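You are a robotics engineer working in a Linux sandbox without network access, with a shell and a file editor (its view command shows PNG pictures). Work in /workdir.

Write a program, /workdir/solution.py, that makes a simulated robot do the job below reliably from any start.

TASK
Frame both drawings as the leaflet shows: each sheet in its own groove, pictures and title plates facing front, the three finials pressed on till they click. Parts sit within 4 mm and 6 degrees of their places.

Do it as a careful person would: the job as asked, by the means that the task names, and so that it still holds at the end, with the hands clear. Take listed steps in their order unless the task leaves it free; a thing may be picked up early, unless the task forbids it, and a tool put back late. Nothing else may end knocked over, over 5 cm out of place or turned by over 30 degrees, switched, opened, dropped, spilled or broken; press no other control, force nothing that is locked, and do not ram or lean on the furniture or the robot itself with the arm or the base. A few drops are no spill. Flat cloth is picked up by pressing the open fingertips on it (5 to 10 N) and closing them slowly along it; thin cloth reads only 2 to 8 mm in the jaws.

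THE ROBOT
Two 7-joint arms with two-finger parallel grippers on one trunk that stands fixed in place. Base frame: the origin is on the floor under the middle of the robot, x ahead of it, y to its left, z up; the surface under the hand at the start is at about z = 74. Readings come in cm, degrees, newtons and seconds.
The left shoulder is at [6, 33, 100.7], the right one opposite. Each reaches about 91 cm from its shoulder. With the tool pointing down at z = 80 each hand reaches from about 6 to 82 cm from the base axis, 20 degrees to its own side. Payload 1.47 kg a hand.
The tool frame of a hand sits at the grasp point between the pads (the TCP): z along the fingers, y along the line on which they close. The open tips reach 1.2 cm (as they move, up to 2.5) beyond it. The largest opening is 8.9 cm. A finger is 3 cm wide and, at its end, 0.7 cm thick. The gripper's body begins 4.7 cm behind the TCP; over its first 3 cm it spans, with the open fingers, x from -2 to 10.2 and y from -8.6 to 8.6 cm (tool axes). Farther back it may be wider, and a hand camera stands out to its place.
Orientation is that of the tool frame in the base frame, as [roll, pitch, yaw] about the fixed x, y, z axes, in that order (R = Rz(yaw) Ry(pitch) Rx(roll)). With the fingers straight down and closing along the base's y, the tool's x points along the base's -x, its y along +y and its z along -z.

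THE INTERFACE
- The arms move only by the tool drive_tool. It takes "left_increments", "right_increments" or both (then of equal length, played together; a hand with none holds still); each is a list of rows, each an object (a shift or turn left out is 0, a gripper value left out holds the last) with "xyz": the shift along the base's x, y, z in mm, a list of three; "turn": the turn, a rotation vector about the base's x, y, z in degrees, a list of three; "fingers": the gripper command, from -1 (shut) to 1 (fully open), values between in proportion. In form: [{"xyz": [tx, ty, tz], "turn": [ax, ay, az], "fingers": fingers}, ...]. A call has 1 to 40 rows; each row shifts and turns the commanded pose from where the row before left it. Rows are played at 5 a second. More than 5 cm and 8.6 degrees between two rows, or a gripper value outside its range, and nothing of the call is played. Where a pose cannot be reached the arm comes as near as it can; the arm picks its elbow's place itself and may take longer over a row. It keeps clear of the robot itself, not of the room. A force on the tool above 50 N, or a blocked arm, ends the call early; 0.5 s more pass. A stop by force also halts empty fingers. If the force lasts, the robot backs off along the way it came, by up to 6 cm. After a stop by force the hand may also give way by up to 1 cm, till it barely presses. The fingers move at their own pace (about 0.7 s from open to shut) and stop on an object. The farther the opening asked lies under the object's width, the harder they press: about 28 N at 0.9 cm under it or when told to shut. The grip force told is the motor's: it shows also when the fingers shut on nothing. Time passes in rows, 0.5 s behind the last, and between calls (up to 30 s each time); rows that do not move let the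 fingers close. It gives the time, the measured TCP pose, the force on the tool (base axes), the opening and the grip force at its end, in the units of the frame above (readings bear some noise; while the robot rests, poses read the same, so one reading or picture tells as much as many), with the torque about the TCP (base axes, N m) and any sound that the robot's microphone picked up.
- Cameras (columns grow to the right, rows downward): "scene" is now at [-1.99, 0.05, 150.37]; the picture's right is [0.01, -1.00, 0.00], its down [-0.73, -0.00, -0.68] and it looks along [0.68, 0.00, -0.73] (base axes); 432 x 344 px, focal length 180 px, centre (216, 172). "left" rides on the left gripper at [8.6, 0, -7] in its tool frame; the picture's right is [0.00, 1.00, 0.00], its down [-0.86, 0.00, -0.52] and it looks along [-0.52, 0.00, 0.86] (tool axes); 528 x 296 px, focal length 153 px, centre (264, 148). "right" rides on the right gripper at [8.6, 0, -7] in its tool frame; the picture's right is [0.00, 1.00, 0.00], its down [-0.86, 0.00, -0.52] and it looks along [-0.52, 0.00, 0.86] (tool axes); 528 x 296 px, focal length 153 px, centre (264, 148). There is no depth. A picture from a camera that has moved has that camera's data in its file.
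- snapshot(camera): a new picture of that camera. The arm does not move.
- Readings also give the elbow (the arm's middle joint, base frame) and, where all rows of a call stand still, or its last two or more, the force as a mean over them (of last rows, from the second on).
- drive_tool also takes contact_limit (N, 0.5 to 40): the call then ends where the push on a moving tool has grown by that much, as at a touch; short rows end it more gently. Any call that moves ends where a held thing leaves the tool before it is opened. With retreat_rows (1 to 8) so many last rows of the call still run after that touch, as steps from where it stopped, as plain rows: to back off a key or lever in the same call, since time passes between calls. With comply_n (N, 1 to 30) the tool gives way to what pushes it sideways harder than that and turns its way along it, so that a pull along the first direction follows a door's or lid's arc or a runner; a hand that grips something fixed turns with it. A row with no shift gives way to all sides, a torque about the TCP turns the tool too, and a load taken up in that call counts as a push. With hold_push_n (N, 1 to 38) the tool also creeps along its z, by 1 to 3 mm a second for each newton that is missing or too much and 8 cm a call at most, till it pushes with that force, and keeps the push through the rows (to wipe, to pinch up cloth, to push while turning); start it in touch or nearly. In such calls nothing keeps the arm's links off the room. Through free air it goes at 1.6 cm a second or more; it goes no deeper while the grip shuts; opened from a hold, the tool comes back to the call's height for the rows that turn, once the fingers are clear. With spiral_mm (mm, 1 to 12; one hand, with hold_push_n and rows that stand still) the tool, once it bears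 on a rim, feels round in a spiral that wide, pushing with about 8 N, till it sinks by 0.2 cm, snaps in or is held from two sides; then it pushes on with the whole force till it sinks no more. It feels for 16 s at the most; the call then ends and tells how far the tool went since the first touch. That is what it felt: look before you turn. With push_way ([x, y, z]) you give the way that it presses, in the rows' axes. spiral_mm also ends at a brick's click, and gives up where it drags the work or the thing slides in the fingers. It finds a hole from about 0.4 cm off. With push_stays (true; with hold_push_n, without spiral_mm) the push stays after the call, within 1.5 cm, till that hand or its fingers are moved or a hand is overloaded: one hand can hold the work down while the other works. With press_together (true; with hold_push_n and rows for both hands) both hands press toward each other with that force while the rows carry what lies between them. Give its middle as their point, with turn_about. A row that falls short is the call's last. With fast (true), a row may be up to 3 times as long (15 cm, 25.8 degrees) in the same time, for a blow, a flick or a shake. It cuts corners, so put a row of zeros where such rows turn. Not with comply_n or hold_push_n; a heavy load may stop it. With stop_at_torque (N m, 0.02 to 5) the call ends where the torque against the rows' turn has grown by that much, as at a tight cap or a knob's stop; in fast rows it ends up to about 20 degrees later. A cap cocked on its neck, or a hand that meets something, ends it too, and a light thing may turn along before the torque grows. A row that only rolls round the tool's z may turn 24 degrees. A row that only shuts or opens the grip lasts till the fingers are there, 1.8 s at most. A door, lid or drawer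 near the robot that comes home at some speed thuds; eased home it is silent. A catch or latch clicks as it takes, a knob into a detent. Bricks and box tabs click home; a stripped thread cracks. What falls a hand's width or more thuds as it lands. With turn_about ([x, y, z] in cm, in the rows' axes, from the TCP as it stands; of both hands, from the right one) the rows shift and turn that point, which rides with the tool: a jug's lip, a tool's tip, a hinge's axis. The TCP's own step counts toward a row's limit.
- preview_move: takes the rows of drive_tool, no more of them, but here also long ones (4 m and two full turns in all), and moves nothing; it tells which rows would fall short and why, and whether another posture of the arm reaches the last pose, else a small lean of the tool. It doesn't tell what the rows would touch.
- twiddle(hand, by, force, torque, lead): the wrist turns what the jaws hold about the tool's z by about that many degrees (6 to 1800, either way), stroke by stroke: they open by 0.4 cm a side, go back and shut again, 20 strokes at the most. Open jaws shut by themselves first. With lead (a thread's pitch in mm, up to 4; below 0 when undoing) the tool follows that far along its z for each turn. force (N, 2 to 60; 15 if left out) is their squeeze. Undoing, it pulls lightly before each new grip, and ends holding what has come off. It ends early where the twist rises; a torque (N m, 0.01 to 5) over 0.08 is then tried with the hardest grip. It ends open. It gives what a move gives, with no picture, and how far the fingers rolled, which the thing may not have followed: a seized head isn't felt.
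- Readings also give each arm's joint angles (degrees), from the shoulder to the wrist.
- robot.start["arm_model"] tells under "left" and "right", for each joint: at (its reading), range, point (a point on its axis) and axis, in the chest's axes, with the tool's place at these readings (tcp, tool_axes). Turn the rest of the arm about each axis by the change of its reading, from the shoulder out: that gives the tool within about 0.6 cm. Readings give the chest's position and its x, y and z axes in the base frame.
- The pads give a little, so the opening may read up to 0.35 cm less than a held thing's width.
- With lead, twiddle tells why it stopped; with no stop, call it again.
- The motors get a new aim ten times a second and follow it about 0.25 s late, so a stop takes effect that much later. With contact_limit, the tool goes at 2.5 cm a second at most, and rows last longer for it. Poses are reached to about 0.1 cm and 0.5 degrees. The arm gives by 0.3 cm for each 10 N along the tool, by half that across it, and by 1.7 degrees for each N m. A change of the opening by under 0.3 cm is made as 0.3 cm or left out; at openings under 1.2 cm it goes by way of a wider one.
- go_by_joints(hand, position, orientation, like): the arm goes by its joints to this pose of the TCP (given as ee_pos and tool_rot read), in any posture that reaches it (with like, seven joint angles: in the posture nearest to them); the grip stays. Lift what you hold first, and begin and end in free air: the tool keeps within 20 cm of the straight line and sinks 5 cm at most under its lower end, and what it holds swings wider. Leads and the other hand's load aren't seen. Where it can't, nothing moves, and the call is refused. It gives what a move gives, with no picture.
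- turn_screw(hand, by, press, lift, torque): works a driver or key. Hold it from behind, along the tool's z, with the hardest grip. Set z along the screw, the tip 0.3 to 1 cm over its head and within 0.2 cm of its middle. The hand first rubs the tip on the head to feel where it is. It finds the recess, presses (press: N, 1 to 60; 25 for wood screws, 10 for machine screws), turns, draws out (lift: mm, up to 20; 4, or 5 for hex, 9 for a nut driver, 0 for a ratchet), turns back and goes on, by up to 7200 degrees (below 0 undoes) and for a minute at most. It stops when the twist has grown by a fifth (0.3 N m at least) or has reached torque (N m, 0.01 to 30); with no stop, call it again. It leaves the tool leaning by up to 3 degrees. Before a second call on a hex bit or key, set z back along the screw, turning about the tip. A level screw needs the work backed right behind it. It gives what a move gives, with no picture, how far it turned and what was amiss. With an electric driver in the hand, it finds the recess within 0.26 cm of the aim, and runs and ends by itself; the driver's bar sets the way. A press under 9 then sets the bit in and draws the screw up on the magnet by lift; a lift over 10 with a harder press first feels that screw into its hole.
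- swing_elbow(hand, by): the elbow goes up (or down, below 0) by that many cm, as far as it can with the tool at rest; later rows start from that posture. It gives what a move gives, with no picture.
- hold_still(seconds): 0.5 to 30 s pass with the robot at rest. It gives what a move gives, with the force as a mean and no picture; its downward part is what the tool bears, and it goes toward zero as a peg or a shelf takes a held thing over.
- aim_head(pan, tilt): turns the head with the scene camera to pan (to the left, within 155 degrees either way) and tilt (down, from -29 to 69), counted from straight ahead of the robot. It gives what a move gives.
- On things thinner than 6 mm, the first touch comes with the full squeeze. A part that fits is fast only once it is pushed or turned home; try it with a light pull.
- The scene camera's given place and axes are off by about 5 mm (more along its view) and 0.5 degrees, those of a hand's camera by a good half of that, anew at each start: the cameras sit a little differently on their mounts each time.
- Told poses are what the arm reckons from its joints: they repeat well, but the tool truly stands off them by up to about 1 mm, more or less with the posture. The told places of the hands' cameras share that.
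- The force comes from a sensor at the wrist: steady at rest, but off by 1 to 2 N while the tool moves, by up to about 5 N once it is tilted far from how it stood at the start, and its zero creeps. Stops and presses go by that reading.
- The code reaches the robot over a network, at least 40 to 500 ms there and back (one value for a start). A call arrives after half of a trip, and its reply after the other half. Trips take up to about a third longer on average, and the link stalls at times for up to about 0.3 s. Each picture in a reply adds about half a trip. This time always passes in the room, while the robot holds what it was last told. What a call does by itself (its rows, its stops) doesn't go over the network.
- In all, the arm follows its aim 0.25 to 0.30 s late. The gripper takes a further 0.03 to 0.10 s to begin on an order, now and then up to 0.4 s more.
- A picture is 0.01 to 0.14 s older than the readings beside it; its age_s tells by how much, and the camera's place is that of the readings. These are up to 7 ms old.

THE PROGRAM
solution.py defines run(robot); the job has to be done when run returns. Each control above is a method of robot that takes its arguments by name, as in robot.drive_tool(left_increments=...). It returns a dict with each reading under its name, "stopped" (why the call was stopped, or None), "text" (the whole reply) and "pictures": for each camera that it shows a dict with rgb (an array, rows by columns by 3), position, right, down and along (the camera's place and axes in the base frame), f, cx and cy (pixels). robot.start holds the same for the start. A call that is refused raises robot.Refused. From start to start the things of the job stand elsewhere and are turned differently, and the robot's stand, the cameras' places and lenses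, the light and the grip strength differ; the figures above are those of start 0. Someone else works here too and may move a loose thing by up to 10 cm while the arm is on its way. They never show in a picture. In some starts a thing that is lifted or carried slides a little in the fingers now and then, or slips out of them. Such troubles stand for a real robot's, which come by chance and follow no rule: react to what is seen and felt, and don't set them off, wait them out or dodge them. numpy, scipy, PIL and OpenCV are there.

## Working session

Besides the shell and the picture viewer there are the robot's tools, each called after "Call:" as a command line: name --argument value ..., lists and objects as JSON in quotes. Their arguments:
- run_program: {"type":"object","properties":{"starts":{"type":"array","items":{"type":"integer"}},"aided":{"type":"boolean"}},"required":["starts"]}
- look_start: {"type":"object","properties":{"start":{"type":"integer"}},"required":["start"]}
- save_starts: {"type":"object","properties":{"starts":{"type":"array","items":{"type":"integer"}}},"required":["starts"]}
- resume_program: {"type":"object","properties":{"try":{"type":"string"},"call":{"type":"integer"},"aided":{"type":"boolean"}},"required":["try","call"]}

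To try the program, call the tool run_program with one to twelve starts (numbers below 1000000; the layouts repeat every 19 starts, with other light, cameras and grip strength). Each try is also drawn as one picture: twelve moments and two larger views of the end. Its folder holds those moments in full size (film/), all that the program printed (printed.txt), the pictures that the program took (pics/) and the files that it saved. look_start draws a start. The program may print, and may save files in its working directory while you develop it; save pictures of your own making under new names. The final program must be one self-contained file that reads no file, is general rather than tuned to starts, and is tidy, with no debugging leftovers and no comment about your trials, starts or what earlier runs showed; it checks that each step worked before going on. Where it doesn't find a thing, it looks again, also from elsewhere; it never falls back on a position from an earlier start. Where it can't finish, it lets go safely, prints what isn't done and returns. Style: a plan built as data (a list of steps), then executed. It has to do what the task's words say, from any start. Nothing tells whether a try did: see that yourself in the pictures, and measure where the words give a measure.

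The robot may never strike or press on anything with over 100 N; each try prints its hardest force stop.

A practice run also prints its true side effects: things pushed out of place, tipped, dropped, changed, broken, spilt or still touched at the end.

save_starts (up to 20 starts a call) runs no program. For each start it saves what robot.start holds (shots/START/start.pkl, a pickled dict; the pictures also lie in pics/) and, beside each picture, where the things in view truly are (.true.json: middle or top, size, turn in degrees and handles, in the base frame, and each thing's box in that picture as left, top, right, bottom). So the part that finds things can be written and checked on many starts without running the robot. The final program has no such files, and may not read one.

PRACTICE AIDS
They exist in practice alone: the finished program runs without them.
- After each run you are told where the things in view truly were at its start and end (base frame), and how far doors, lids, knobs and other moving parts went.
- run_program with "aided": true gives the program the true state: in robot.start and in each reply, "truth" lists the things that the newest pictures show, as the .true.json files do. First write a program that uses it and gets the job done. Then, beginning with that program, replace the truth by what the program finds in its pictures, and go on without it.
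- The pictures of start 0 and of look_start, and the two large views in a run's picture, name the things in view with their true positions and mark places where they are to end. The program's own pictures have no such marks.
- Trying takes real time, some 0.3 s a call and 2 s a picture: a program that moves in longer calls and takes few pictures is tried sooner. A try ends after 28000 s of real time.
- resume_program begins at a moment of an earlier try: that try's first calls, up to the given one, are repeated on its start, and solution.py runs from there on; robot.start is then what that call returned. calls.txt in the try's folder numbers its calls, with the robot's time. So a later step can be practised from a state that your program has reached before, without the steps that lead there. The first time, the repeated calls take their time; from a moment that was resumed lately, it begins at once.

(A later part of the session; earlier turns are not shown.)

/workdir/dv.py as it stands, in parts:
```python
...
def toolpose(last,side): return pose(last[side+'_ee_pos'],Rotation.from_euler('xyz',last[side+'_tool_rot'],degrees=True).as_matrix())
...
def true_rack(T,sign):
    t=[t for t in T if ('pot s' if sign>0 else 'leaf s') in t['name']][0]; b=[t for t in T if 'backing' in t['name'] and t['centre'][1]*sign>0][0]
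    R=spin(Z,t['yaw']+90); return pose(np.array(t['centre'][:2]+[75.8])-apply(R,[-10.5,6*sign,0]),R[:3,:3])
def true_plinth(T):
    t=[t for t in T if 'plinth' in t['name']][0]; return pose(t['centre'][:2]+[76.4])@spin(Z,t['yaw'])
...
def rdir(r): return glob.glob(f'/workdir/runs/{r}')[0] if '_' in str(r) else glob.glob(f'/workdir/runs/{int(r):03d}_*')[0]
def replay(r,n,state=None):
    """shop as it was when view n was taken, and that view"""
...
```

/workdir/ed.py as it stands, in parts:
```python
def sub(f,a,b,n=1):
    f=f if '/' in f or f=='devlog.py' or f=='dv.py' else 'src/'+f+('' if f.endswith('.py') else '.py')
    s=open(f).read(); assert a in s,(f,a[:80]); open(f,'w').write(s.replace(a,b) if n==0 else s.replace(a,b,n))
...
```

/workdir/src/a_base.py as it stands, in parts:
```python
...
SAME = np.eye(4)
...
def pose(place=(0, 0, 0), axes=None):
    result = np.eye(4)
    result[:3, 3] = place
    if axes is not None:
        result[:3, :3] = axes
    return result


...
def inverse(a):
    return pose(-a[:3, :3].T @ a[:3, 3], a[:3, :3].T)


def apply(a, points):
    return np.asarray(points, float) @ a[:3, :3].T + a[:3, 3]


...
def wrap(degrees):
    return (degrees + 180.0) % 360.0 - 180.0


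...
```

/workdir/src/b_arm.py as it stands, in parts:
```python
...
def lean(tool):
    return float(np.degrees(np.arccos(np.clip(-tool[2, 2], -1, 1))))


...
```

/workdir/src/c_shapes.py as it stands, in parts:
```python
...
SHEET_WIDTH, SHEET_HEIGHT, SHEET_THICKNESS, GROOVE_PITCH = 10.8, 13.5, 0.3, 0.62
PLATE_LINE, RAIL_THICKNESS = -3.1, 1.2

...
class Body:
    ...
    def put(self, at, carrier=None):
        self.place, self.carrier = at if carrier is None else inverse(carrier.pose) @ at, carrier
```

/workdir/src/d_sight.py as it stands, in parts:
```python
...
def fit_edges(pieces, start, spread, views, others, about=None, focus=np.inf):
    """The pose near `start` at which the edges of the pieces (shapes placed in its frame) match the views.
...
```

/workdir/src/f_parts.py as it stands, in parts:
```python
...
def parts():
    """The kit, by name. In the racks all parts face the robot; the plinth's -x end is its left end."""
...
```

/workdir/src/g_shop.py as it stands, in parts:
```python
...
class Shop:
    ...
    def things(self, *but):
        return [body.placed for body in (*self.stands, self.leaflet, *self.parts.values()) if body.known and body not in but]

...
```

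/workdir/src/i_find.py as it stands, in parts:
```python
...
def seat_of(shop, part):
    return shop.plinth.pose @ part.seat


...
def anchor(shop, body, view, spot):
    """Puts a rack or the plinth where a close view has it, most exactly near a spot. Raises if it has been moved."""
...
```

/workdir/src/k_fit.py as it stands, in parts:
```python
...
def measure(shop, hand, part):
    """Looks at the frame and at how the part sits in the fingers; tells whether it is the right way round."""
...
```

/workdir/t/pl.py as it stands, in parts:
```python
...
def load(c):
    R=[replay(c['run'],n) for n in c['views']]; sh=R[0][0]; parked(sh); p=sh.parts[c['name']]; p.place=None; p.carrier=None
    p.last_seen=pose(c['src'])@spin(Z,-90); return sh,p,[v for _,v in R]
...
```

```bash
cd /workdir && ./py - <<'E'
from ed import *
import inspect as I, ed
print(open('ed.py').read())
E
awk '/STEP fit the left title/,/STEP fit the right title/' runs/055_start76/log.txt | cut -c1-170 | head -60
```

```text
def sub(f,a,b,n=1):
    f=f if '/' in f or f=='devlog.py' or f=='dv.py' else 'src/'+f+('' if f.endswith('.py') else '.py')
    s=open(f).read(); assert a in s,(f,a[:80]); open(f,'w').write(s.replace(a,b) if n==0 else s.replace(a,b,n))
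def fn(f,name,new):
    """replace a top-level def/class by name"""
    import re
    f=f if f.startswith('src/') else 'src/'+f+('' if f.endswith('.py') else '.py'); s=open(f).read()
    m=re.search(r'^(def|class) '+name+r'\b.*?(?=^\S|\Z)',s,re.S|re.M); assert m,(f,name)
    end=m.end()
    if s[end:end+1]==')': raise Exception('odd')
    open(f,'w').write((s[:m.start()]+(new.strip('\n')+'\n\n\n' if new else '')+s[end:]).rstrip('\n')+'\n')

STEP fit the left title plate c483
 choose_carry right cost 54.5 hold 3 w 5.6 cam -180 lean 40 -> 173 40 False [9.3s]
   c485 t940.1 drive l n18 [34.26, 42.38, 110.0] F [0.5, 0.0, 0.2] op 0.0  
   c487 t950.4 drive r n40 [55.59, 29.26, 82.43] F [-1.8, 0.1, 0.1] op 7.0  
   c488 t951.5 drive r n1 [55.61, 29.27, 82.48] F [-1.8, 0.8, 0.4] op 7.0  
   c489 view 109 right
 anchor left rack share 0.68 len 278 at [67.08 33.06 75.85] 0.1  [0.1s]
 presence left title plate 0.84 [0.0s]
   c490 t953.7 drive r n3 [55.72, 29.34, 81.26] F [-1.8, 0.6, 0.2] op 7.0  
   c491 t956.0 drive r n6 [55.82, 29.07, 78.62] F [-1.8, 0.5, 0.1] op 7.0  
   c492 t958.0 drive r n1 [55.84, 29.07, 78.67] F [-1.9, 0.6, 0.2] op 5.6  
   c493 t959.5 drive r n3 [55.83, 29.06, 80.6] F [-1.8, 0.5, -0.4] op 5.6  
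   c495 t963.2 drive r n12 [51.08, 10.49, 96.23] F [-1.8, 0.6, 0.0] op 5.6  
   c496 view 110 right
 anchor plinth share 0.70 len 465 at [54.32  3.69 76.43] -97.6  [0.3s]
 measure left title plate moved in tool [ 0.23 -0.01 -0.18  0.    4.48  0.47] over seat [-0.23 -0.74 17.15 -4.28 -0.04]  [0.5s]
   c497 t971.2 drive r n16 [51.57, 10.21, 81.0] F [-1.7, 0.4, -0.2] op 5.6  
   c498 t972.3 drive r n1 [51.58, 10.21, 81.02] F [-2.0, 0.6, -0.2] op 5.6  
   c499 view 111 right
 anchor plinth share 0.69 len 327 at [54.44  3.75 76.44] -98.2  [0.2s]
 measure left title plate moved in tool [-0.09  0.03  0.14 -0.   -8.31 -0.45] over seat [ 0.08  0.37  2.04  8.27 -0.01]  [0.4s]
   c500 t974.7 drive r n3 [51.62, 10.32, 80.49] F [-1.7, 0.5, -0.3] op 5.6  
   c501 t976.4 drive r n7 [51.61, 10.32, 80.07] F [-1.6, 0.5, -0.1] op 5.6 stopped in row 4 (right hand): the force on t 
   c502 t977.5 drive r n1 [51.62, 10.32, 80.66] F [-1.6, 0.4, -0.4] op 5.6  
   c503 t978.8 drive r n2 [51.61, 10.31, 80.43] F [-1.6, 0.5, -0.2] op 5.6  
   c504 t980.6 drive r n6 [51.68, 10.43, 80.08] F [-1.4, 0.4, 0.3] op 5.6 stopped in row 5 (right hand): the force on t 
   c505 t981.8 drive r n1 [51.69, 10.35, 80.59] F [-1.7, 0.3, -0.3] op 5.6  
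   c506 t983.1 drive r n2 [51.46, 10.38, 80.47] F [-1.6, 0.4, -0.1] op 5.6  
   c507 t984.9 drive r n6 [51.5, 10.35, 80.05] F [-1.5, 0.6, 0.4] op 5.6 stopped in row 5 (right hand): the force on t 
   c508 t986.2 drive r n1 [51.47, 10.3, 80.59] F [-1.5, 0.6, -0.3] op 5.6  
   c509 t987.6 drive r n2 [51.71, 10.17, 80.5] F [-1.7, 0.5, -0.1] op 5.6  
   c510 t989.4 drive r n7 [51.7, 10.26, 80.03] F [-1.7, 0.3, 0.0] op 5.6 stopped in row 5 (right hand): the force on t 
   c511 t990.5 drive r n1 [51.73, 10.24, 80.61] F [-1.7, 0.7, -0.1] op 5.6  
   c512 t991.8 drive r n2 [51.58, 10.44, 80.43] F [-1.7, 0.4, -0.2] op 5.6  
   c513 t993.7 drive r n6 [51.58, 10.46, 80.09] F [-1.6, 0.4, 0.4] op 5.6 stopped in row 5 (right hand): the force on t 
   c514 t994.8 drive r n1 [51.52, 10.44, 80.57] F [-1.5, 0.5, -0.4] op 5.6  
   c515 t996.1 drive r n2 [51.56, 10.24, 80.53] F [-1.7, 0.5, -0.2] op 5.6  
   c516 t997.9 drive r n7 [51.57, 10.16, 79.93] F [-1.6, 0.1, -0.3] op 5.6 stopped in row 5 (right hand): the force on t 
   c517 t999.0 drive r n1 [51.58, 10.2, 80.65] F [-1.6, 0.5, -0.1] op 5.6  
   c518 t1000.2 drive r n1 [51.58, 10.2, 80.6] F [-1.5, 0.5, -0.2] op 5.6  
   c519 view 112 right
 anchor plinth share 0.67 len 309 at [54.58  3.86 76.32] -98.0  [0.2s]
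 measure left title plate moved in tool [-0.03 -0.01 -0.14 -0.03  3.36  0.66] over seat [ 0.21 -0.33  1.72 -3.44  0.59]  [0.3s]
   c520 t1002.3 drive r n2 [51.96, 10.38, 80.26] F [-1.8, 0.6, -0.3] op 5.6  
   c521 t1004.0 drive r n7 [51.95, 10.41, 80.04] F [-1.7, 0.2, 0.3] op 5.6 stopped in row 4 (right hand): the force on t 
   c522 t1005.1 drive r n1 [51.97, 10.41, 80.38] F [-1.7, 0.6, -0.3] op 5.6  
   c523 t1006.4 drive r n2 [51.61, 10.52, 80.12] F [-1.6, 0.8, -0.1] op 5.6  
   c524 t1008.0 drive r n5 [51.62, 10.53, 80.08] F [-1.7, 0.6, 0.5] op 5.6 stopped in row 4 (right hand): the force on t 
   c525 t1009.2 drive r n1 [51.62, 10.55, 80.31] F [-1.4, 0.6, -0.3] op 5.6  
   c526 t1010.6 drive r n2 [51.81, 10.13, 80.18] F [-1.8, 0.6, -0.2] op 5.6  
   c527 t1012.2 drive r n6 [51.82, 10.17, 80.04] F [-1.4, 0.6, 0.3] op 5.6 stopped in row 4 (right hand): the force on t 
   c528 t1013.3 drive r n1 [51.84, 10.17, 80.37] F [-1.8, 0.6, -0.2] op 5.6  
   c529 t1014.6 drive r n2 [51.86, 10.64, 80.2] F [-1.8, 0.6, -0.3] op 5.6  
   c530 t1016.2 drive r n6 [51.9, 10.65, 80.07] F [-1.6, 0.9, 0.1] op 5.6 stopped in row 4 (right hand): the force on t 
   c531 t1017.4 drive r n1 [51.86, 10.63, 80.28] F [-2.0, 0.7, -0.1] op 5.6  
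   c532 t1018.7 drive r n2 [51.56, 10.33, 80.24] F [-1.6, 0.7, -0.3] op 5.6  
   c533 t1020.2 drive r n6 [51.53, 10.31, 80.0] F [-1.9, 0.4, 0.1] op 5.6 stopped in row 4 (right hand): the force on t 
   c534 t1021.4 drive r n1 [51.54, 10.33, 80.36] F [-1.6, 0.6, -0.3] op 5.6  
   c535 t1022.6 drive r n2 [52.04, 10.3, 80.16] F [-1.7, 0.7, -0.2] op 5.6  
   c536 t1024.3 drive r n6 [52.06, 10.33, 80.06] F [-1.7, 0.7, 0.4] op 5.6 stopped in row 4 (right hand): the force on t 
```

```bash
cd /workdir && ls runs | sed 's/_start.*//' | uniq -c | tr '\n' ' '; echo; grep -h 'measure .* title plate.*err' runs/0[34]*/log.txt | sed 's/measure //; s/title plate moved in tool//; s/  */ /g' | tail -50 | cut -c1-150; python3 - <<'E'
import json,glob
o=[]
for f in glob.glob('/workdir/shots/*/pics/*scene*.true.json'):
    T=json.load(open(f)); T=T if isinstance(T,list) else T.get('things',T)
    o+=[(t.get('tilt'),) for t in T if 'plate' in t['name']]
print(o[:40])
E
```

```text
      1 002       1 003       1 004       1 005       1 006       1 007       1 008       8 009       1 010       1 011       1 012      10 013       9 014       1 015       1 016       4 017       1 018      10 019       1 020      10 021       1 022       1 023       1 024       6 025       6 026      12 027       1 028       1 029       1 030       1 031       1 032       1 033       1 034       1 035      10 036       1 037       1 038      10 039       1 040       1 041       1 042       1 043       1 044       1 045       1 046       1 047       1 048       1 049      12 050       1 051       1 052       1 053       1 054      12 055       1 056       1 057 
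 left [ 0. -0.01 0.1 0.01 -1.72 0.04] over seat [-0.17 0.1 5.3 1.64 -0.22] err [ 0.06 -0.02 -0.1 ] yaw -0.2 tilt 0 [0.3s]
 left [ 0.01 0. 0.02 -0. -0.25 -0. ] over seat [0.05 0.01 2. 0.56 0.02] err [ 0.04 -0.03 -0.07] yaw 0.4 tilt 1 [0.3s]
 right [-0.03 -0.02 0.04 0.03 -1.27 -0.02] over seat [-0.06 -0.08 16.31 1.82 0.25] err [ 0.15 -0.1 0.06] yaw 0.7 tilt 1 [0.3s]
 right [ 0.01 -0. 0.09 -0.01 -2.38 0.02] over seat [-0.15 -0.05 2.83 2.24 -0.06] err [ 0.16 -0.03 -0.04] yaw 0.2 tilt 1 [0.3s]
 right [-0. 0. 0.02 -0. 0.16 0.01] over seat [ 0.1 -0.07 1.44 -0.14 0.04] err [ 0.2 -0.01 -0.02] yaw 0.3 tilt 3 [0.3s]
 right [-0. -0. 0.01 0.01 0.15 -0.01] over seat [0.19 0.21 1.47 0.13 0.26] err [ 0.19 -0.03 -0.08] yaw -0.1 tilt 3 [0.3s]
 right [ 0.02 0.01 -0.13 -0.01 6.96 0.01] over seat [-0.41 -0.38 1.59 -6.83 0.44] err [-0.09 -0.06 -0.01] yaw 0.2 tilt 3 [0.3s]
 right [-0.04 0. -0.08 0. -4.09 -0.01] over seat [ 0.16 0.14 16.38 0.66 -0.16] err [0.09 0. 0.12] yaw 0.6 tilt 0 [0.4s]
 right [ 0.01 -0.01 0.02 0.01 -0.09 -0.01] over seat [ 0.01 -0.14 1.94 0.18 0.43] err [ 0.11 -0.09 0.1 ] yaw 0.6 tilt 1 [0.3s]
 left [ 0.02 -0. -0.07 0.01 6.05 -0.02] over seat [-0.06 -0.49 18.25 -6.01 -0.15] err [-0.29 0.02 0.07] yaw 0.2 tilt 0 [0.3s]
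 left [-0.02 0.03 0.03 -0.04 -6.53 0.03] over seat [-0.07 0.16 2.1 6.17 -0. ] err [-0.02 -0.01 0.11] yaw 0.2 tilt 6 [0.3s]
 right [ 0.01 0.02 0.09 -0.02 -2.14 -0. ] over seat [ 0.02 -0.16 5.34 1.79 -0.13] err [ 0.06 0.03 -0.04] yaw -0.0 tilt 0 [0.3s]
 right [-0. 0. -0.02 0. 0.02 -0.01] over seat [-0.1 0. 1.98 0.19 0.12] err [-0. -0.04 0.02] yaw -0.1 tilt 2 [0.3s]
 left [-0.01 -0.01 0.06 0. -1.56 0.04] over seat [ 0.04 -0.06 5.53 1.75 0.2 ] err [ 0.16 0.02 -0.04] yaw -0.1 tilt 1 [0.3s]
 left [-0.03 0.01 0. -0. -0.37 -0.03] over seat [ 0.08 -0.01 2.08 0.06 -0.07] err [ 0.1 -0.03 -0.01] yaw -0.1 tilt 2 [0.3s]
 right [ 0.02 0.01 0.05 0.01 -1.97 -0.06] over seat [0. 0.34 5.38 1.95 0.17] err [ 0.27 -0.04 0.03] yaw -0.8 tilt 0 [0.3s]
 right [ 0.01 -0. 0.04 -0.01 -0.13 0.03] over seat [-0.03 -0. 2.07 0.31 0.11] err [ 0.27 -0.08 -0. ] yaw -0.3 tilt 2 [0.3s]
 left [-0.01 -0.02 0.14 0.02 -2.84 0. ] over seat [-0.09 0.19 5.42 3.16 0.06] err [ 0.07 0.07 -0.11] yaw 0.5 tilt 0 [0.3s]
 left [-0. 0.03 0.02 -0.03 -0.06 -0.03] over seat [ 0.09 -0.07 1.98 0.03 0.04] err [ 0.09 0.06 -0.12] yaw 0.1 tilt 3 [0.3s]
 right [-0.04 -0. -0.04 -0.01 -2.1 0.03] over seat [ 0.05 -0.03 5.54 2.36 0.13] err [0.15 0. 0.07] yaw 0.1 tilt 1 [0.3s]
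 right [ 0.04 0.01 0.15 -0.01 -1.29 -0.02] over seat [ 0.04 0.06 1.89 1.31 -0.26] err [ 0.17 -0.03 -0.05] yaw 0.1 tilt 2 [0.3s]
 left [ 0.01 -0.01 0.12 0.02 -0.28 0.01] over seat [-0.04 -0.01 5.28 0.2 -0.04] err [ 0.15 -0.03 -0. ] yaw -0.0 tilt 0 [0.3s]
 left [-0.01 -0. -0.01 0. -0.72 -0.01] over seat [-0.01 0.01 2.05 0.89 -0.01] err [ 0.18 -0.03 -0.03] yaw -0.0 tilt 0 [0.3s]
 right [ 0. -0.01 0.03 0.01 2.78 -0.02] over seat [ 0.16 0.04 17.31 -2.69 0.28] err [-0.07 -0.04 -0. ] yaw -0.2 tilt 0 [0.4s]
 right [ 0.02 -0.01 0.04 -0.01 -4.94 0.04] over seat [ 0.01 0.2 1.92 4.71 -0.16] err [ 0.1 -0.01 0.03] yaw 0.0 tilt 3 [0.3s]
 left [ 0.01 0. 0.11 -0. -2.05 -0. ] over seat [0.16 0.12 5.17 1.66 0.15] err [ 0.11 0.07 -0.03] yaw -0.1 tilt 0 [0.2s]
 left [-0.01 -0.01 0.03 0.01 -0.15 0.01] over seat [0.1 0.01 1.97 0.37 0.17] err [ 0.08 0.1 -0.01] yaw 0.3 tilt 2 [0.2s]
 right [ 0.02 -0.02 0.07 0.01 -1.15 0.03] over seat [ 0.12 -0.31 5.47 1.74 -0.23] err [ 0.23 0.04 -0.03] yaw -0.1 tilt 1 [0.3s]
 right [-0.01 -0. -0.02 0. -0.03 -0. ] over seat [-0.02 0.08 1.98 0.14 -0. ] err [ 0.27 0.01 -0.08] yaw -0.6 tilt 1 [0.3s]
 left [ 0.01 -0.01 0.15 0.01 -0.44 0.03] over seat [-0.21 0.1 5.45 0.01 -0.23] err [-0.07 -0.12 -0.03] yaw 0.1 tilt 0 [0.2s]
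 left [ 0.02 0. 0.01 0. -0.36 -0.01] over seat [-0.01 0.03 1.96 0.44 0.19] err [-0. -0.03 -0.04] yaw 0.5 tilt 0 [0.2s]
 left [ 0. -0.02 0.12 0.01 -1.14 0.04] over seat [ 0.07 -0.01 5.25 1.01 -0.14] err [ 0.07 0. -0.04] yaw 0.5 tilt 0 [0.3s]
 left [ 0.02 -0. -0.09 0.02 0.21 -0.03] over seat [ 0.09 -0.04 2.06 -0.16 -0.12] err [ 0.04 -0.07 0.03] yaw 0.1 tilt 1 [0.3s]
 right [ 0.01 -0.02 0.06 0.02 -1.9 -0. ] over seat [ 0.03 -0.09 16.56 1.99 0.02] err [ 0.15 0.07 -0. ] yaw 0.2 tilt 0 [0.3s]
 right [-0.03 -0.01 0.09 0.01 0.03 0. ] over seat [-0.01 -0.05 1.95 -0.32 -0.04] err [ 0.21 -0.04 -0.02] yaw -0.1 tilt 2 [0.3s]
 left [ 0. -0.02 0.03 0.03 -0.85 0. ] over seat [-0.02 -0.03 5.42 1.26 -0.22] err [-0.12 -0.07 0.01] yaw -0.4 tilt 1 [0.3s]
 left [ 0.02 0.01 -0.03 -0.01 0.11 -0.03] over seat [-0.04 -0.1 2.09 -0.41 0.2 ] err [-0.12 -0.06 0.05] yaw -0.3 tilt 1 [0.3s]
 right [-0.01 -0. -0.01 -0. -1.21 0.02] over seat [ 0.13 0.3 16.32 1.73 0.02] err [ 0.06 -0.04 0.08] yaw 0.2 tilt 1 [0.3s]
 right [-0.01 -0. 0.12 0.02 -0.58 -0.02] over seat [-0.17 -0.22 2. 0.28 0.22] err [ 0.21 -0.11 -0.05] yaw -0.0 tilt 2 [0.3s]
 left [-0.03 -0.01 0.08 -0. -2.62 0.02] over seat [-0.29 0.04 18.3 2.48 -0.44] err [ 0.1 -0.08 -0.01] yaw 0.7 tilt 1 [0.3s]
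 left [ 0.04 0. 0.05 0.01 -0.71 -0.01] over seat [ 0.02 -0.03 1.96 0.59 -0.11] err [ 0.04 -0.11 -0.15] yaw 0.8 tilt 1 [0.3s]
 left [-0.03 -0. -0.03 0. 2.34 0.15] over seat [ 0.02 -0.01 18.31 -1.96 0.04] err [-0.06 0.02 0.04] yaw -0.6 tilt 0 [0.4s]
 left [ 0.01 -0.01 0.02 0.01 -2.73 -0.25] over seat [ 0.04 0.06 2.03 2.51 -0.04] err [-0.04 0.02 0.06] yaw -0.4 tilt 2 [0.3s]
 right [-0.06 0.02 -0.23 -0.02 -5.87 -0.22] over seat [ 0.01 0.29 15.43 5.76 -0.38] err [ 0.08 0.04 -0.51] yaw 0.1 tilt 5 [0.4s]
 right [ 0.11 -0. 0.57 0. 4.34 0.07] over seat [-0.02 -0.21 1.42 -4.68 0.42] err [-0.11 0.03 -1.12] yaw 0.0 tilt 2 [0.4s]
 right [-0.05 -0. -0.32 -0. 2.88 -0.06] over seat [ 0.12 -0.18 5.56 -2.67 0. ] err [-0.24 0.09 0.21] yaw 0.4 tilt 10 [0.4s]
 right [ 0. -0. 0.07 0. 0.23 0.07] over seat [-0.04 -0. 1.93 -0.14 0.1 ] err [-0.27 0.13 0.19] yaw 0.2 tilt 7 [0.4s]
 right [ 0. -0. -0.03 -0. 0.17 -0.09] over seat [ 0.2 -0.09 1.54 -0.12 -0.43] err [-0.26 0.1 0.19] yaw 0.4 tilt 8 [0.4s]
 right [ 0. -0. -0.05 0. 0.83 -0.15] over seat [ 0.01 0.13 1.5 -1.06 0. ] err [-0.33 0.09 0.26] yaw 0.3 tilt 9 [0.3s]
 right [ 0.01 -0. -0.07 0. 0.69 0.05] over seat [-0.31 0.06 1.52 -0.62 -0.16] err [-0.33 0.11 0.29] yaw 0.2 tilt 9 [0.4s]
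[(0,), (0,), (0,), (0,), (0,), (0,), (0,), (0,), (0,), (0,), (0,), (0,), (0,), (0,), (0,), (0,), (0,), (0,), (0,), (0,), (0,), (0,), (0,), (0,), (0,), (0,), (0,), (0,), (0,), (0,), (0,), (0,), (0,), (0,), (0,), (0,), (0,), (0,)]
```

```bash
cd /workdir && for r in 055_start73 050_start69 050_start64 055_start82 055_start81 055_start72; do echo $r; awk '/STEP fit the left title/,/STEP take/' runs/$r/log.txt | grep 'measure\|choose_carry\|insert\|!\|seated' | head -9 | sed 's/title plate moved in tool//; s/  */ /g; s/\[[0-9.]*s\]//' | cut -c1-130; done
```

```text
055_start73
 choose_carry right cost 33.1 hold 3 w 5.6 cam -179 lean 16 -> 179 16 False 
 measure left [-0.03 0.02 0.01 -0.03 0.36 0.06] over seat [-0.09 -0.04 5.4 -0.43 0.02] 
 measure left [ 0.03 -0. 0.12 0.01 -1.56 -0.2 ] over seat [ 0.02 0.08 1.93 1.65 -0.12] 
 insert left title plate height -0.03 
 seated left title plate share 0.97 len 23 off [-0.02 -0.12 -0.07] 0.2
 choose_carry right cost 31.8 hold 0 w 5.6 cam -0 lean 0 -> -135 0 True 
 choose_carry False 
 choose_carry False 
 choose_carry right cost 39.9 hold 20 w 5.6 cam -0 lean 25 -> -0 25 True 
050_start69
 choose_carry right cost 31.3 hold 3 w 5.6 cam -180 lean 16 -> -179 16 False 
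 measure left [-0.02 -0.01 -0.04 0. -0.59 0.25] over seat [-0.08 -0.01 5.46 0.24 0.01] 
 measure left [-0.01 -0.01 0.01 0.01 -0.18 0.2 ] over seat [-0.2 0. 2.11 0.38 0.05] 
 insert left title plate height 0.26 
 seated left title plate share 0.90 len 24 off [-0.03 -0.1 0.03] 1.0
 choose_carry right cost 34.4 hold 3 w 5.6 cam -179 lean 16 -> -180 16 False 
 !anchor: the plinth is not where it was
 !measure: the plinth is not where it was
 measure right [ 0. -0.02 0.05 0.03 -3.75 0.09] over seat [-0.2 0.18 5.46 3.92 -0.19] 
050_start64
 choose_carry right cost 32.3 hold 3 w 5.6 cam -180 lean 16 -> -177 16 False 
 measure left [-0.02 0.01 -0. 0. 0.24 -0.81] over seat [ 0.14 -0.17 5.42 -0.08 -0.41] 
 measure left [ 0.02 -0.01 0.07 -0.02 -0.92 0.95] over seat [0.07 0.02 2. 0.93 0.25] 
 insert left title plate height -0.01 
 seated left title plate share 0.89 len 26 off [-0.07 -0.2 0.26] 0.5
 choose_carry right cost 36.8 hold 3 w 5.6 cam 177 lean 16 -> -178 16 False 
 choose_carry right cost 81.5 hold 20 w 5.6 cam -180 lean 48 -> -90 38 True 
055_start82
 choose_carry right cost 55.1 hold 3 w 5.6 cam 180 lean 40 -> 176 40 False 
 measure left [-0.02 -0.02 0.11 0.02 -2.98 -0.05] over seat [-0.12 0.45 17.18 3.27 -0.05] 
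 measure left [ 0.01 -0. -0.18 -0. 3.3 0.06] over seat [ 0.12 -0.38 2.09 -3.18 -0.01] 
 measure left [ 0. 0. -0.02 -0. -0.42 0.02] over seat [ 0.19 -0.14 1.51 0.17 0.2 ] 
 measure left [-0.01 0. 0.06 -0. 0.02 -0.03] over seat [ 0.08 0.31 1.46 -0.1 -0.03] 
 insert left title plate height 0.14 
 seated left title plate share 0.88 len 27 off [-0.09 -0.22 0.16] 1.6
 choose_carry left cost 32.2 hold 3 w 5.6 cam -180 lean 16 -> 176 16 False 
 measure right [-0. -0.02 0.13 0.03 -1.99 0.05] over seat [ 0.24 0.32 5.07 2.35 -0.31] 
055_start81
 choose_carry right cost 30.7 hold 3 w 5.6 cam 180 lean 16 -> 178 16 False 
 measure left [-0.03 0.01 0.07 -0.01 -0.18 -0.87] over seat [ 0.34 0.24 5.29 0.52 -0.06] 
 measure left [ 0.01 0. 0.02 -0.01 -1.22 0.08] over seat [ 0.09 -0.15 2.11 1.54 -0.12] 
 measure left [-0. -0.01 0.07 -0.03 -0.82 0.95] over seat [ 0.19 -0.07 1.47 0.99 0.36] 
 insert left title plate height -0.02 
 seated left title plate share 0.81 len 24 off [-0.01 -0.14 -0. ] 1.5
 choose_carry left cost 36.4 hold 0 w 5.6 cam -176 lean 22 -> 178 22 False 
 measure right [ 0. 0.01 0.05 -0.01 -1.09 -0.4 ] over seat [-0.09 0.11 18.16 1.03 -0.08] 
 measure right [ 0.04 0. 0.14 -0.01 -1.76 0.23] over seat [0.1 0.17 1.95 1.58 0.02] 
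055_start72
 choose_carry right cost 31.9 hold 3 w 5.6 cam -177 lean 16 -> -175 16 False 
 measure left [ 0.03 -0. 0.11 -0. -1.44 0.57] over seat [-0.3 -0.22 5.24 1.4 -0.23] 
 measure left [ 0. -0. 0.02 0.02 -0.53 -0.28] over seat [ 0.06 -0.04 2. 0.4 -0.06] 
 insert left title plate height 0.05 
 seated left title plate share 0.91 len 23 off [ 0.03 -0.13 0.05] 0.9
 choose_carry left cost 43.6 hold 0 w 5.6 cam -177 lean 30 -> -176 30 False 
 measure right [-0. -0.01 -0.04 0.02 3.86 -0.56] over seat [-0.2 0.17 17.23 -3.72 -0.54] 
 measure right [-0.08 -0.01 -0.07 0.01 -2.17 0.25] over seat [ 0.14 0.09 2.14 2.34 -0. ] 
 measure right [-0.01 0. 0.01 -0. -0.27 0.12] over seat [ 0.11 -0.07 1.5 0.43 -0.06] 
```

```bash
cd /workdir && cat > t/r2.py <<'E'
exec(open('/workdir/dv.py').read())
import re
n=0
for d in sorted(glob.glob('/workdir/runs/0[23]*')):
    fs=sorted(glob.glob(d+'/v*.pkl'))
    if not fs: continue
    o=pickle.load(open(fs[-1],'rb'))
    if not o['truth']: continue
    P=[t for t in o['truth'] if 'plinth' in t['name']]
    if not P: continue
    pl=true_plinth(o['truth'])
    for t in o['truth']:
        if 'plate' in t['name']:
            q=apply(inverse(pl),t['centre'])
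            if abs(q[2]-0.4)<0.3:
                if n==0: print(t, P[0])
                n+=1; print(d[-11:],q,t['tilt'],round(wrap(t['yaw']-P[0]['yaw']),1))
E
./py t/r2.py | head -30
```

```text
{'name': 'gold title plate', 'centre': [51.2, 9.4, 76.8], 'size': [5.6, 0.3, 2.8], 'yaw': -93.0, 'tilt': 0, 'foot_top_z': [75.4, 78.2]} {'name': 'frame plinth', 'centre': [54.0, 3.1, 75.2], 'size': [29.0, 9.2, 2.4], 'yaw': -93.0, 'tilt': 0, 'foot_top_z': [74.0, 76.4]}
021_start11 [-6.14 -3.13  0.4 ] 0 0.0
021_start11 [ 6.16 -2.98  0.4 ] 0 1.0
021_start13 [-6.17 -3.18  0.4 ] 0 0.0
021_start13 [ 6.04 -3.22  0.4 ] 0 0.0
021_start14 [-6.12 -3.19  0.4 ] 0 0.0
021_start14 [ 6.09 -3.21  0.4 ] 0 0.0
021_start15 [-6.06 -3.19  0.4 ] 0 0.0
021_start15 [ 6.14 -3.21  0.4 ] 0 0.0
021_start16 [-6.04 -3.12  0.4 ] 0 0.0
021_start16 [ 6.17 -3.08  0.4 ] 1 0.0
021_start17 [-6.16 -3.19  0.4 ] 0 0.0
021_start17 [ 6.14 -3.21  0.4 ] 0 0.0
021_start19 [-6.15 -3.15  0.4 ] 0 0.0
021_start19 [ 6.09 -3.08  0.4 ] 0 0.0
/021_start4 [-6.  -3.1  0.4] 0 0.0
/021_start4 [ 6.2 -3.2  0.4] 0 0.0
/021_start6 [ 6.13 -3.08  0.4 ] 0 1.0
/021_start8 [-6.05 -3.09  0.4 ] 0 -1.0
/021_start8 [ 6.04 -3.21  0.4 ] 0 0.0
026_start12 [-6.11 -3.09  0.4 ] 0 -1.0
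/026_start5 [ 6.15 -3.09  0.4 ] 0 0.0
/026_start7 [ 6.05 -3.11  0.4 ] 0 1.0
027_start20 [-6.  -3.1  0.4] 0 0.0
027_start21 [-6.16 -3.05  0.4 ] 0 -1.0
027_start21 [ 6.   -3.19  0.4 ] 0 0.0
027_start23 [-6.  -3.1  0.4] 0 0.0
027_start23 [ 6.1 -3.1  0.4] 0 0.0
027_start24 [-6.09 -3.21  0.4 ] 0 0.0
027_start24 [ 6.11 -3.09  0.4 ] 0 0.0
```

```bash
cd /workdir && cat > t/r3.py <<'E'
exec(open('/workdir/dv.py').read())
import re
cases=[]
for d in sorted(glob.glob('/workdir/runs/0[2-5]*')):
    try: L=open(d+'/log.txt').read().split('\n')
    except: continue
    for i,l in enumerate(L):
        m=re.match(r' insert (\w+) title plate height',l)
        if not m: continue
        j=i
        while j>0 and not L[j].startswith(' choose_carry'): j-=1
        blk=L[j:i]
        if any('REGAIN' in x for x in blk): continue
        ms=[k for k,x in enumerate(blk) if x.startswith(' measure')]
        vs=[int(re.search(r'view (\d+)',next(x for x in blk[k::-1] if ' view ' in x))[1]) for k in ms]
        pokes=sum('stopped in row' in x for x in blk[ms[0]:-1]) if ms else 0
        if len(vs)<2: continue
        last=L[i-1]; mm=re.match(r'   c\d+ t\S+ drive (\w) n\d+ (\[.*?\])',last)
        strayed=any(x.startswith(' inspect') for x in L[max(j-3,0):j])
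        cases.append(dict(run=d.split('/')[-1],name=m[1]+' title plate',views=vs,pokes=pokes,side={'l':'left','r':'right'}[mm[1]],pos=np.array(eval(mm[2])),strayed=strayed))
pickle.dump(cases,open('/workdir/tmp/platecases.pkl','wb')); print(len(cases),sum(c['strayed'] for c in cases))
from collections import Counter
print(Counter(min(c['pokes'],10) for c in cases if c['run']>='036' and not c['strayed']))
E
./py t/r3.py
cat > t/r4.py <<'E'
exec(open('/workdir/dv.py').read())
cases=[c for c in pickle.load(open('/workdir/tmp/platecases.pkl','rb')) if c['run']>='027' and not c['strayed']]
R=[]
for c in cases:
    row=[]
    for wob in (3,1,0.3,None):
        sh,v=replay(c['run'],c['views'][1]); p=sh.parts[c['name']]; h=sh.hands[c['side']]
        if not p.held or p.gripped is None: break
        p.doubt=(0.07,wob); p.place=p.gripped
        try:
            if wob: measure(sh,h,p)
            else: anchor(sh,sh.plinth,v,apply(seat_of(sh,p),0*Z))
        except Trouble: break
        o=pickle.load(open(f"{rdir(c['run'])}/v{c['views'][-1]:03d}.pkl",'rb'))
        fin=pose(c['pos'],h.pose[:3,:3])
        # tool orientation at the end: from the next view
        nx=pickle.load(open(f"{rdir(c['run'])}/v{c['views'][-1]+1:03d}.pkl",'rb'))
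        fin=pose(c['pos'],toolpose(nx['last'],c['side'])[:3,:3])
        e=apply(inverse(seat_of(sh,p))@fin@p.place,-Z)
        row.append(e[:2])
    if len(row)==4:
        R.append((c['pokes'],lean(h.pose),np.array(row)))
        if c['pokes']>1: print(c['run'],c['name'][0],c['pokes'],f'{lean(h.pose):.0f}',*row)
A=np.array([r[2] for r in R]); print(len(A)); print(A.mean(0),A.std(0),sep='\n')
E
./py t/r4.py
```

```text
96 4
Counter({0: 33, 1: 4, 10: 4, 2: 4, 3: 3, 4: 2, 7: 2, 8: 1})
027_start21 l 5 21 [ 0.13 -0.04] [ 0.12 -0.02] [ 0.12 -0.02] [ 0.12 -0.01]
027_start23 l 18 41 [ 0.18 -0.43] [ 0.18 -0.45] [ 0.18 -0.46] [ 0.2  -0.42]
027_start24 l 5 16 [ 0.17 -0.  ] [ 0.17 -0.  ] [ 0.17 -0.  ] [ 0.18 -0.04]
027_start25 l 10 40 [ 0.09 -0.13] [ 0.09 -0.13] [ 0.09 -0.12] [ 0.11 -0.09]
027_start26 l 3 14 [0.08 0.14] [0.08 0.11] [ 0.07 -0.  ] [ 0.08 -0.02]
027_start26 r 7 32 [-0.02 -0.21] [-0.02 -0.15] [-0.02 -0.11] [-0.01 -0.02]
027_start28 l 3 22 [0.11 0.06] [0.11 0.06] [0.11 0.05] [ 0.12 -0.12]
027_start28 r 2 28 [-0.05 -0.09] [-0.05 -0.07] [-0.05 -0.06] [-0.06 -0.07]
036_start46 l 4 16 [-0.13 -0.03] [-0.13 -0.04] [-0.13 -0.05] [-0.15 -0.09]
036_start55 l 4 15 [-0.1  -0.05] [-0.1  -0.07] [-0.09 -0.12] [-0.1  -0.09]
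039_start52 r 23 19 [ 0.01 -0.17] [ 0.01 -0.09] [0.01 0.02] [0.01 0.07]
050_start62 r 7 20 [-0.06 -0.31] [-0.05 -0.09] [-0.05 -0.09] [-0.07 -0.13]
050_start64 l 2 16 [ 0.03 -0.05] [ 0.03 -0.06] [ 0.03 -0.07] [ 0.03 -0.11]
050_start66 l 2 21 [ 0.02 -0.01] [ 0.02 -0.03] [ 0.02 -0.06] [ 0.02 -0.1 ]
050_start68 l 10 37 [ 0.06 -0.46] [ 0.06 -0.39] [ 0.06 -0.36] [ 0.08 -0.22]
050_start68 r 2 16 [ 0.01 -0.07] [ 0.01 -0.08] [ 0.01 -0.09] [ 0.03 -0.11]
055_start71 l 3 16 [0.06 0.06] [0.06 0.06] [0.06 0.06] [0.08 0.01]
055_start72 l 3 15 [0.13 0.04] [0.13 0.01] [ 0.13 -0.03] [ 0.12 -0.09]
055_start72 r 7 34 [-0.14 -0.18] [-0.14 -0.14] [-0.14 -0.12] [-0.17 -0.08]
055_start76 l 18 44 [ 0.17 -0.14] [ 0.17 -0.11] [ 0.17 -0.09] [ 0.21 -0.04]
055_start77 l 2 14 [-0.02 -0.02] [-0.02 -0.06] [-0.02 -0.19] [-0.  -0.2]
055_start78 l 3 30 [0.1  0.09] [0.1  0.08] [0.1  0.06] [ 0.13 -0.06]
055_start81 l 8 16 [0.14 0.03] [0.14 0.03] [0.14 0.01] [ 0.16 -0.1 ]
055_start82 l 15 37 [-0.01 -0.22] [-0.01 -0.22] [-0.02 -0.21] [-0.03 -0.16]
70
[[ 0.01 -0.02]
 [ 0.01 -0.02]
 [ 0.01 -0.04]
 [ 0.02 -0.09]]
[[0.07 0.11]
 [0.07 0.09]
 [0.07 0.09]
 [0.08 0.07]]
```

```bash
cd /workdir && cat > t/r4.py <<'E'
exec(open('/workdir/dv.py').read())
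cases=[c for c in pickle.load(open('/workdir/tmp/platecases.pkl','rb')) if c['run']>='027' and not c['strayed']]
R=[]
V=[None,(0.03,0.02,0.03,0.1,0.3,0.8),(0.03,0.1,0.03,0.1,0.3,0.8),(0.07,0.1,0.07,0.1,0.3,0.8),(0.03,0.2,0.03,0.1,0.3,0.2)]
for c in cases:
    row=[]
    for sp in V:
        sh,v=replay(c['run'],c['views'][1]); p=sh.parts[c['name']]; h=sh.hands[c['side']]
        if not p.held or p.gripped is None: break
        p.place=p.gripped
        try: anchor(sh,sh.plinth,v,apply(seat_of(sh,p),0*Z))
        except Trouble: break
        if sp:
            f=fit_edges([(p.shape,SAME)],p.pose,sp,[v],sh.things(p),h.pose); p.put(f.pose,h)
        nx=pickle.load(open(f"{rdir(c['run'])}/v{c['views'][-1]+1:03d}.pkl",'rb'))
        fin=pose(c['pos'],toolpose(nx['last'],c['side'])[:3,:3])
        e=apply(inverse(seat_of(sh,p))@fin@p.place,-Z)
        row.append(e[:2])
    if len(row)==len(V):
        R.append((c['pokes'],lean(h.pose),np.array(row),c['side']))
        if c['pokes']>2: print(c['run'][-7:],c['side'][0],c['pokes'],f'{lean(h.pose):.0f}',*row)
A=np.array([r[2] for r in R]); print(len(A)); print(np.c_[A.mean(0),A.std(0)])
for s in ('left','right'):
  B=np.array([r[2] for r in R if r[3]==s]); print(s,len(B)); print(np.c_[B.mean(0),B.std(0)])
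E
./py t/r4.py
```

```text
start21 r 5 21 [ 0.12 -0.01] [ 0.12 -0.01] [ 0.15 -0.02] [ 0.15 -0.02] [ 0.16 -0.02]
start23 r 18 41 [ 0.2  -0.42] [ 0.17 -0.39] [ 0.09 -0.39] [ 0.08 -0.37] [ 0.07 -0.38]
start24 r 5 16 [ 0.18 -0.04] [ 0.17 -0.06] [ 0.07 -0.06] [ 0.07 -0.05] [ 0.06 -0.06]
start25 r 10 40 [ 0.11 -0.09] [ 0.09 -0.08] [ 0.06 -0.09] [ 0.05 -0.11] [ 0.06 -0.09]
start26 r 3 14 [ 0.08 -0.02] [0.07 0.  ] [0.06 0.  ] [0.06 0.  ] [0.07 0.  ]
start26 l 7 32 [-0.01 -0.02] [-0.02 -0.05] [-0.02 -0.05] [-0.02 -0.09] [-0.02 -0.05]
start28 r 3 22 [ 0.12 -0.12] [ 0.11 -0.11] [-0.03 -0.11] [-0.05 -0.21] [-0.04 -0.11]
start46 l 4 16 [-0.15 -0.09] [-0.14 -0.13] [-0.08 -0.13] [-0.08 -0.1 ] [-0.07 -0.13]
start55 l 4 15 [-0.1  -0.09] [-0.1  -0.08] [ 0.04 -0.07] [ 0.04 -0.04] [ 0.05 -0.07]
start52 r 23 19 [0.01 0.07] [0.01 0.08] [-0.    0.08] [-0.    0.09] [-0.01  0.08]
start62 l 7 20 [-0.07 -0.13] [-0.05 -0.2 ] [ 0.05 -0.19] [ 0.05 -0.17] [ 0.06 -0.19]
start68 r 10 37 [ 0.08 -0.22] [ 0.06 -0.24] [ 0.03 -0.24] [ 0.03 -0.31] [ 0.04 -0.24]
start71 r 3 16 [0.08 0.01] [0.06 0.01] [-0.03  0.01] [-0.03  0.02] [-0.04  0.01]
start72 r 3 15 [ 0.12 -0.09] [ 0.13 -0.08] [ 0.14 -0.08] [ 0.14 -0.07] [ 0.14 -0.08]
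start72 l 7 34 [-0.17 -0.08] [-0.14 -0.06] [-0.1  -0.07] [-0.09 -0.1 ] [-0.1  -0.07]
start76 r 18 44 [ 0.21 -0.04] [ 0.17 -0.04] [ 0.1  -0.05] [ 0.1  -0.07] [ 0.11 -0.05]
start78 r 3 30 [ 0.13 -0.06] [ 0.1  -0.05] [ 0.03 -0.04] [0.04 0.01] [ 0.02 -0.05]
start81 r 8 16 [ 0.16 -0.1 ] [ 0.15 -0.08] [ 0.06 -0.09] [ 0.07 -0.07] [ 0.05 -0.09]
start82 r 15 37 [-0.03 -0.16] [-0.01 -0.16] [ 0.09 -0.14] [ 0.08 -0.13] [ 0.09 -0.15]
70
[[ 0.02 -0.09  0.08  0.07]
 [ 0.01 -0.08  0.07  0.07]
 [ 0.01 -0.08  0.06  0.06]
 [ 0.01 -0.07  0.06  0.07]
 [ 0.01 -0.08  0.06  0.06]]
left 27
[[-0.02 -0.09  0.06  0.05]
 [-0.01 -0.08  0.05  0.05]
 [ 0.01 -0.08  0.05  0.05]
 [ 0.   -0.07  0.05  0.06]
 [ 0.01 -0.08  0.05  0.05]]
right 43
[[ 0.04 -0.08  0.08  0.08]
 [ 0.03 -0.08  0.07  0.07]
 [ 0.02 -0.08  0.06  0.07]
 [ 0.02 -0.06  0.06  0.08]
 [ 0.02 -0.08  0.06  0.07]]
```

```bash
cd /workdir && cat > t/r5.py <<'E'
exec(open('/workdir/dv.py').read())
import re
cases=[]
for d in sorted(glob.glob('/workdir/runs/05[05]*')):
    L=open(d+'/log.txt').read().split('\n')
    for i,l in enumerate(L):
        m=re.match(r' insert (.*) height',l)
        if not m: continue
        j=i
        while j>0 and not L[j].startswith(' choose_carry'): j-=1
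        blk=L[j:i]
        if any('REGAIN' in x for x in blk): continue
        ms=[k for k,x in enumerate(blk) if x.startswith(' measure')]
        vs=[int(re.search(r'view (\d+)',next(x for x in blk[k::-1] if ' view ' in x and 'scene' not in x))[1]) for k in ms]
        pokes=sum('stopped in row' in x for x in blk[ms[0]:-1]) if ms else 0
        if len(vs)<2: continue
        last=L[i-1]; mm=re.match(r'   c\d+ t\S+ drive (\w) n\d+ (\[.*?\])',last)
        nx=next((int(re.search(r'view (\d+)',x)[1]) for x in L[i:] if ' view ' in x),None)
        strayed=any(x.startswith(' inspect') for x in L[max(j-3,0):j])
        cases.append(dict(run=d.split('/')[-1],name=m[1],views=vs,pokes=pokes,side={'l':'left','r':'right'}[mm[1]],pos=np.array(eval(mm[2])),strayed=strayed,nx=nx))
R={}
for c in cases:
    if c['strayed'] or not re.search(sys.argv[1],c['name']): continue
    row=[]
    for sy in (None,0.02,0.1):
        sh,v=replay(c['run'],c['views'][1]); p=sh.parts[c['name']]; h=sh.hands[c['side']]
        if not p.held or p.gripped is None or np.linalg.norm(p.place[:3,3]-p.gripped[:3,3])>0.35: break
        p.place=p.gripped
        mouth = apply(seat_of(sh, p), (p.kind.mouth + p.shape.low[2]) * Z)
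        try: anchor(sh,sh.plinth,v,mouth)
        except Trouble: break
        if sy:
            f=fit_edges([(p.shape,SAME)],p.pose,(p.doubt[0],sy,0.15,0.1,p.doubt[1],p.kind.slew),[v],sh.things(p),h.pose); p.put(f.pose,h)
        nx=pickle.load(open(f"{rdir(c['run'])}/v{c['nx']:03d}.pkl",'rb'))
        fin=pose(c['pos'],toolpose(nx['last'],c['side'])[:3,:3])
        e=apply(inverse(seat_of(sh,p))@fin@p.place,p.shape.low[2]*Z)
        row.append(e[:2])
    if len(row)==3:
        R.setdefault(c['name'],[]).append(row)
        if c['pokes']>1: print(c['run'][-7:],c['name'],c['side'][0],c['pokes'],*row)
for k,A in R.items():
    A=np.array(A); print(k,len(A),*np.c_[A.mean(0),A.std(0)])
E
nproc; ./py t/r5.py 'post|finial|rail'
```

```text
2
start61 middle post l 2 [ 0.07 -0.02] [ 0.09 -0.02] [ 0.09 -0.01]
start62 middle post l 2 [ 0.2  -0.07] [ 0.15 -0.04] [ 0.15 -0.02]
start64 middle post l 2 [-0.09 -0.14] [ 0.01 -0.09] [ 0.01 -0.06]
start69 left post l 2 [-0.06 -0.01] [ 0.07 -0.02] [ 0.05 -0.03]
start69 middle post l 2 [ 0.02 -0.18] [ 0.   -0.17] [ 0.   -0.16]
start71 middle post l 2 [-0.    0.02] [0.09 0.01] [0.09 0.01]
start80 middle post l 2 [-0.03 -0.07] [ 0.02 -0.07] [ 0.03 -0.08]
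left post 22 [-0.04  0.03  0.1   0.04] [-0.    0.03  0.05  0.03] [-0.01  0.03  0.05  0.05]
right post 20 [-0.04 -0.03  0.07  0.05] [ 0.   -0.02  0.06  0.04] [-0.   -0.02  0.06  0.05]
middle post 22 [0.02 0.02 0.07 0.08] [0.03 0.01 0.05 0.06] [0.03 0.01 0.05 0.06]
top rail 19 [-0.01  0.01  0.05  0.08] [-0.    0.01  0.04  0.04] [0.   0.01 0.04 0.04]
left finial 12 [0.03 0.02 0.04 0.05] [0.01 0.01 0.03 0.05] [-0.   -0.01  0.03  0.06]
middle finial 17 [0.05 0.05 0.05 0.04] [0.04 0.05 0.05 0.04] [0.01 0.05 0.05 0.04]
right finial 15 [-0.03  0.03  0.03  0.03] [-0.01  0.03  0.02  0.03] [-0.02  0.04  0.03  0.06]
```

```bash
cd /workdir && cat > t/r6.py <<'E'
exec(open('/workdir/dv.py').read())
D={}
for s in glob.glob('/workdir/shots/*'):
    T=[]
    for f in glob.glob(s+'/pics/*.true.json'):
        t=json.load(open(f)); T+=t if isinstance(t,list) else t['things']
    for sign in (1,-1):
        try: R=true_rack(T,sign)
        except Exception as e: continue
        for t in {(t['name'],tuple(t['centre'])):t for t in T}.values():
            q=apply(inverse(R),t['centre'])
            if abs(q[0])<14 and abs(q[1])<12: D.setdefault((t['name'],sign,round(q[1]/3)),[]).append(q)
for k,v in sorted(D.items()): print(k,len(v),np.mean(v,0),np.std(v,0))
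P=[]
for d in sorted(glob.glob('/workdir/runs/0[23]*')):
    fs=sorted(glob.glob(d+'/v*.pkl'))
    if not fs: continue
    o=pickle.load(open(fs[-1],'rb'))
    if not o['truth'] or not [t for t in o['truth'] if 'plinth' in t['name']]: continue
    pl=true_plinth(o['truth'])
    for t in o['truth']:
        q=apply(inverse(pl),t['centre'])
        if 'plate' in t['name'] and abs(q[2]-0.4)<0.1: P.append(np.abs(q))
print(len(P),np.mean(P,0),np.std(P,0))
E
./py t/r6.py
```

```text
('backing board', -1, -2) 19 [ 2.98 -6.    5.3 ] [0.07 0.03 0.  ]
('backing board', 1, 2) 19 [3.   5.99 5.3 ] [0.02 0.04 0.  ]
('end post', -1, -3) 1 [ 5.7 -8.2  1.1] [0. 0. 0.]
('end post', -1, 1) 16 [1.99 4.   7.1 ] [0.05 0.05 0.  ]
('end post', 1, -1) 18 [ 1.98 -4.01  7.1 ] [0.04 0.04 0.  ]
('finial', 1, -2) 5 [-4.7  -5.35  0.9 ] [1.4  0.37 0.  ]
('finial', 1, -1) 14 [-4.66 -3.59  1.33] [0.62 0.86 0.27]
('glazing pane', -1, -2) 19 [-1.5  -6.01  5.3 ] [0.02 0.03 0.  ]
('glazing pane', 1, 2) 19 [-1.5  6.   5.3] [0.02 0.04 0.  ]
('gold title plate', 1, -1) 19 [-10.51  -4.     0.6 ] [0.03 0.02 0.  ]
('leaf study', -1, -2) 19 [-10.5  -6.    5.3] [0. 0. 0.]
('middle post', 1, -3) 18 [ 1.99 -9.81  7.1 ] [0.05 0.03 0.  ]
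('pot study', 1, 2) 19 [-10.5   6.    5.3] [0. 0. 0.]
('silver title plate', -1, 1) 19 [-10.51   4.     0.6 ] [0.03 0.02 0.  ]
('top rail', -1, 3) 19 [-0.02  9.9   1.4 ] [0.06 0.03 0.  ]
('window mount', -1, -2) 19 [-6.18 -6.    5.4 ] [0.05 0.03 0.  ]
('window mount', 1, 2) 19 [-6.18  6.    5.4 ] [0.07 0.03 0.  ]
64 [6.11 3.13 0.4 ] [0.06 0.06 0.  ]
```

```bash
cd /workdir && grep -h -o '"name": "window mount"[^}]*' shots/3/pics/*scene*.true.json | head -2; python3 - <<'E'
import json,glob
T=json.load(open(glob.glob('/workdir/shots/3/pics/*scene*.true.json')[0])); T=T if isinstance(T,list) else T['things']
print([t for t in T if 'mount' in t['name']][0])
E
./py - <<'E'
from ed import *
sub('c_shapes','PLATE_LINE, RAIL_THICKNESS = -3.1, 1.2','PLATE_LINE, RAIL_THICKNESS = -3.15, 1.2')
E
sed -i 's/^V=.*/V=[None,(0.03,0.1,0.03,0.1,0.3,0.8)]/; s/if c\[.pokes.\]>2/if c["pokes"]>200/' t/r4.py; ./py t/r4.py
```

```text
"name": "window mount", "centre": [60.4, 46.1, 81.2], "size": [10.8, 0.3, 13.5], "yaw": -91.0, "tilt": 1, "foot_top_z": [74.4, 87.9], "box": [122, 153, 151, 173]
"name": "window mount", "centre": [60.8, -28.0, 81.2], "size": [10.8, 0.3, 13.5], "yaw": -90.0, "tilt": 1, "foot_top_z": [74.4, 87.9], "box": [278, 165, 309, 182]
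{'name': 'window mount', 'centre': [60.4, 46.1, 81.2], 'size': [10.8, 0.3, 13.5], 'yaw': -91.0, 'tilt': 1, 'foot_top_z': [74.4, 87.9], 'box': [122, 153, 151, 173]}
70
[[ 0.02 -0.04  0.08  0.06]
 [ 0.02 -0.03  0.06  0.06]]
left 27
[[-0.02 -0.04  0.06  0.05]
 [ 0.01 -0.04  0.05  0.05]]
right 43
[[ 0.04 -0.03  0.09  0.07]
 [ 0.03 -0.03  0.07  0.07]]
```

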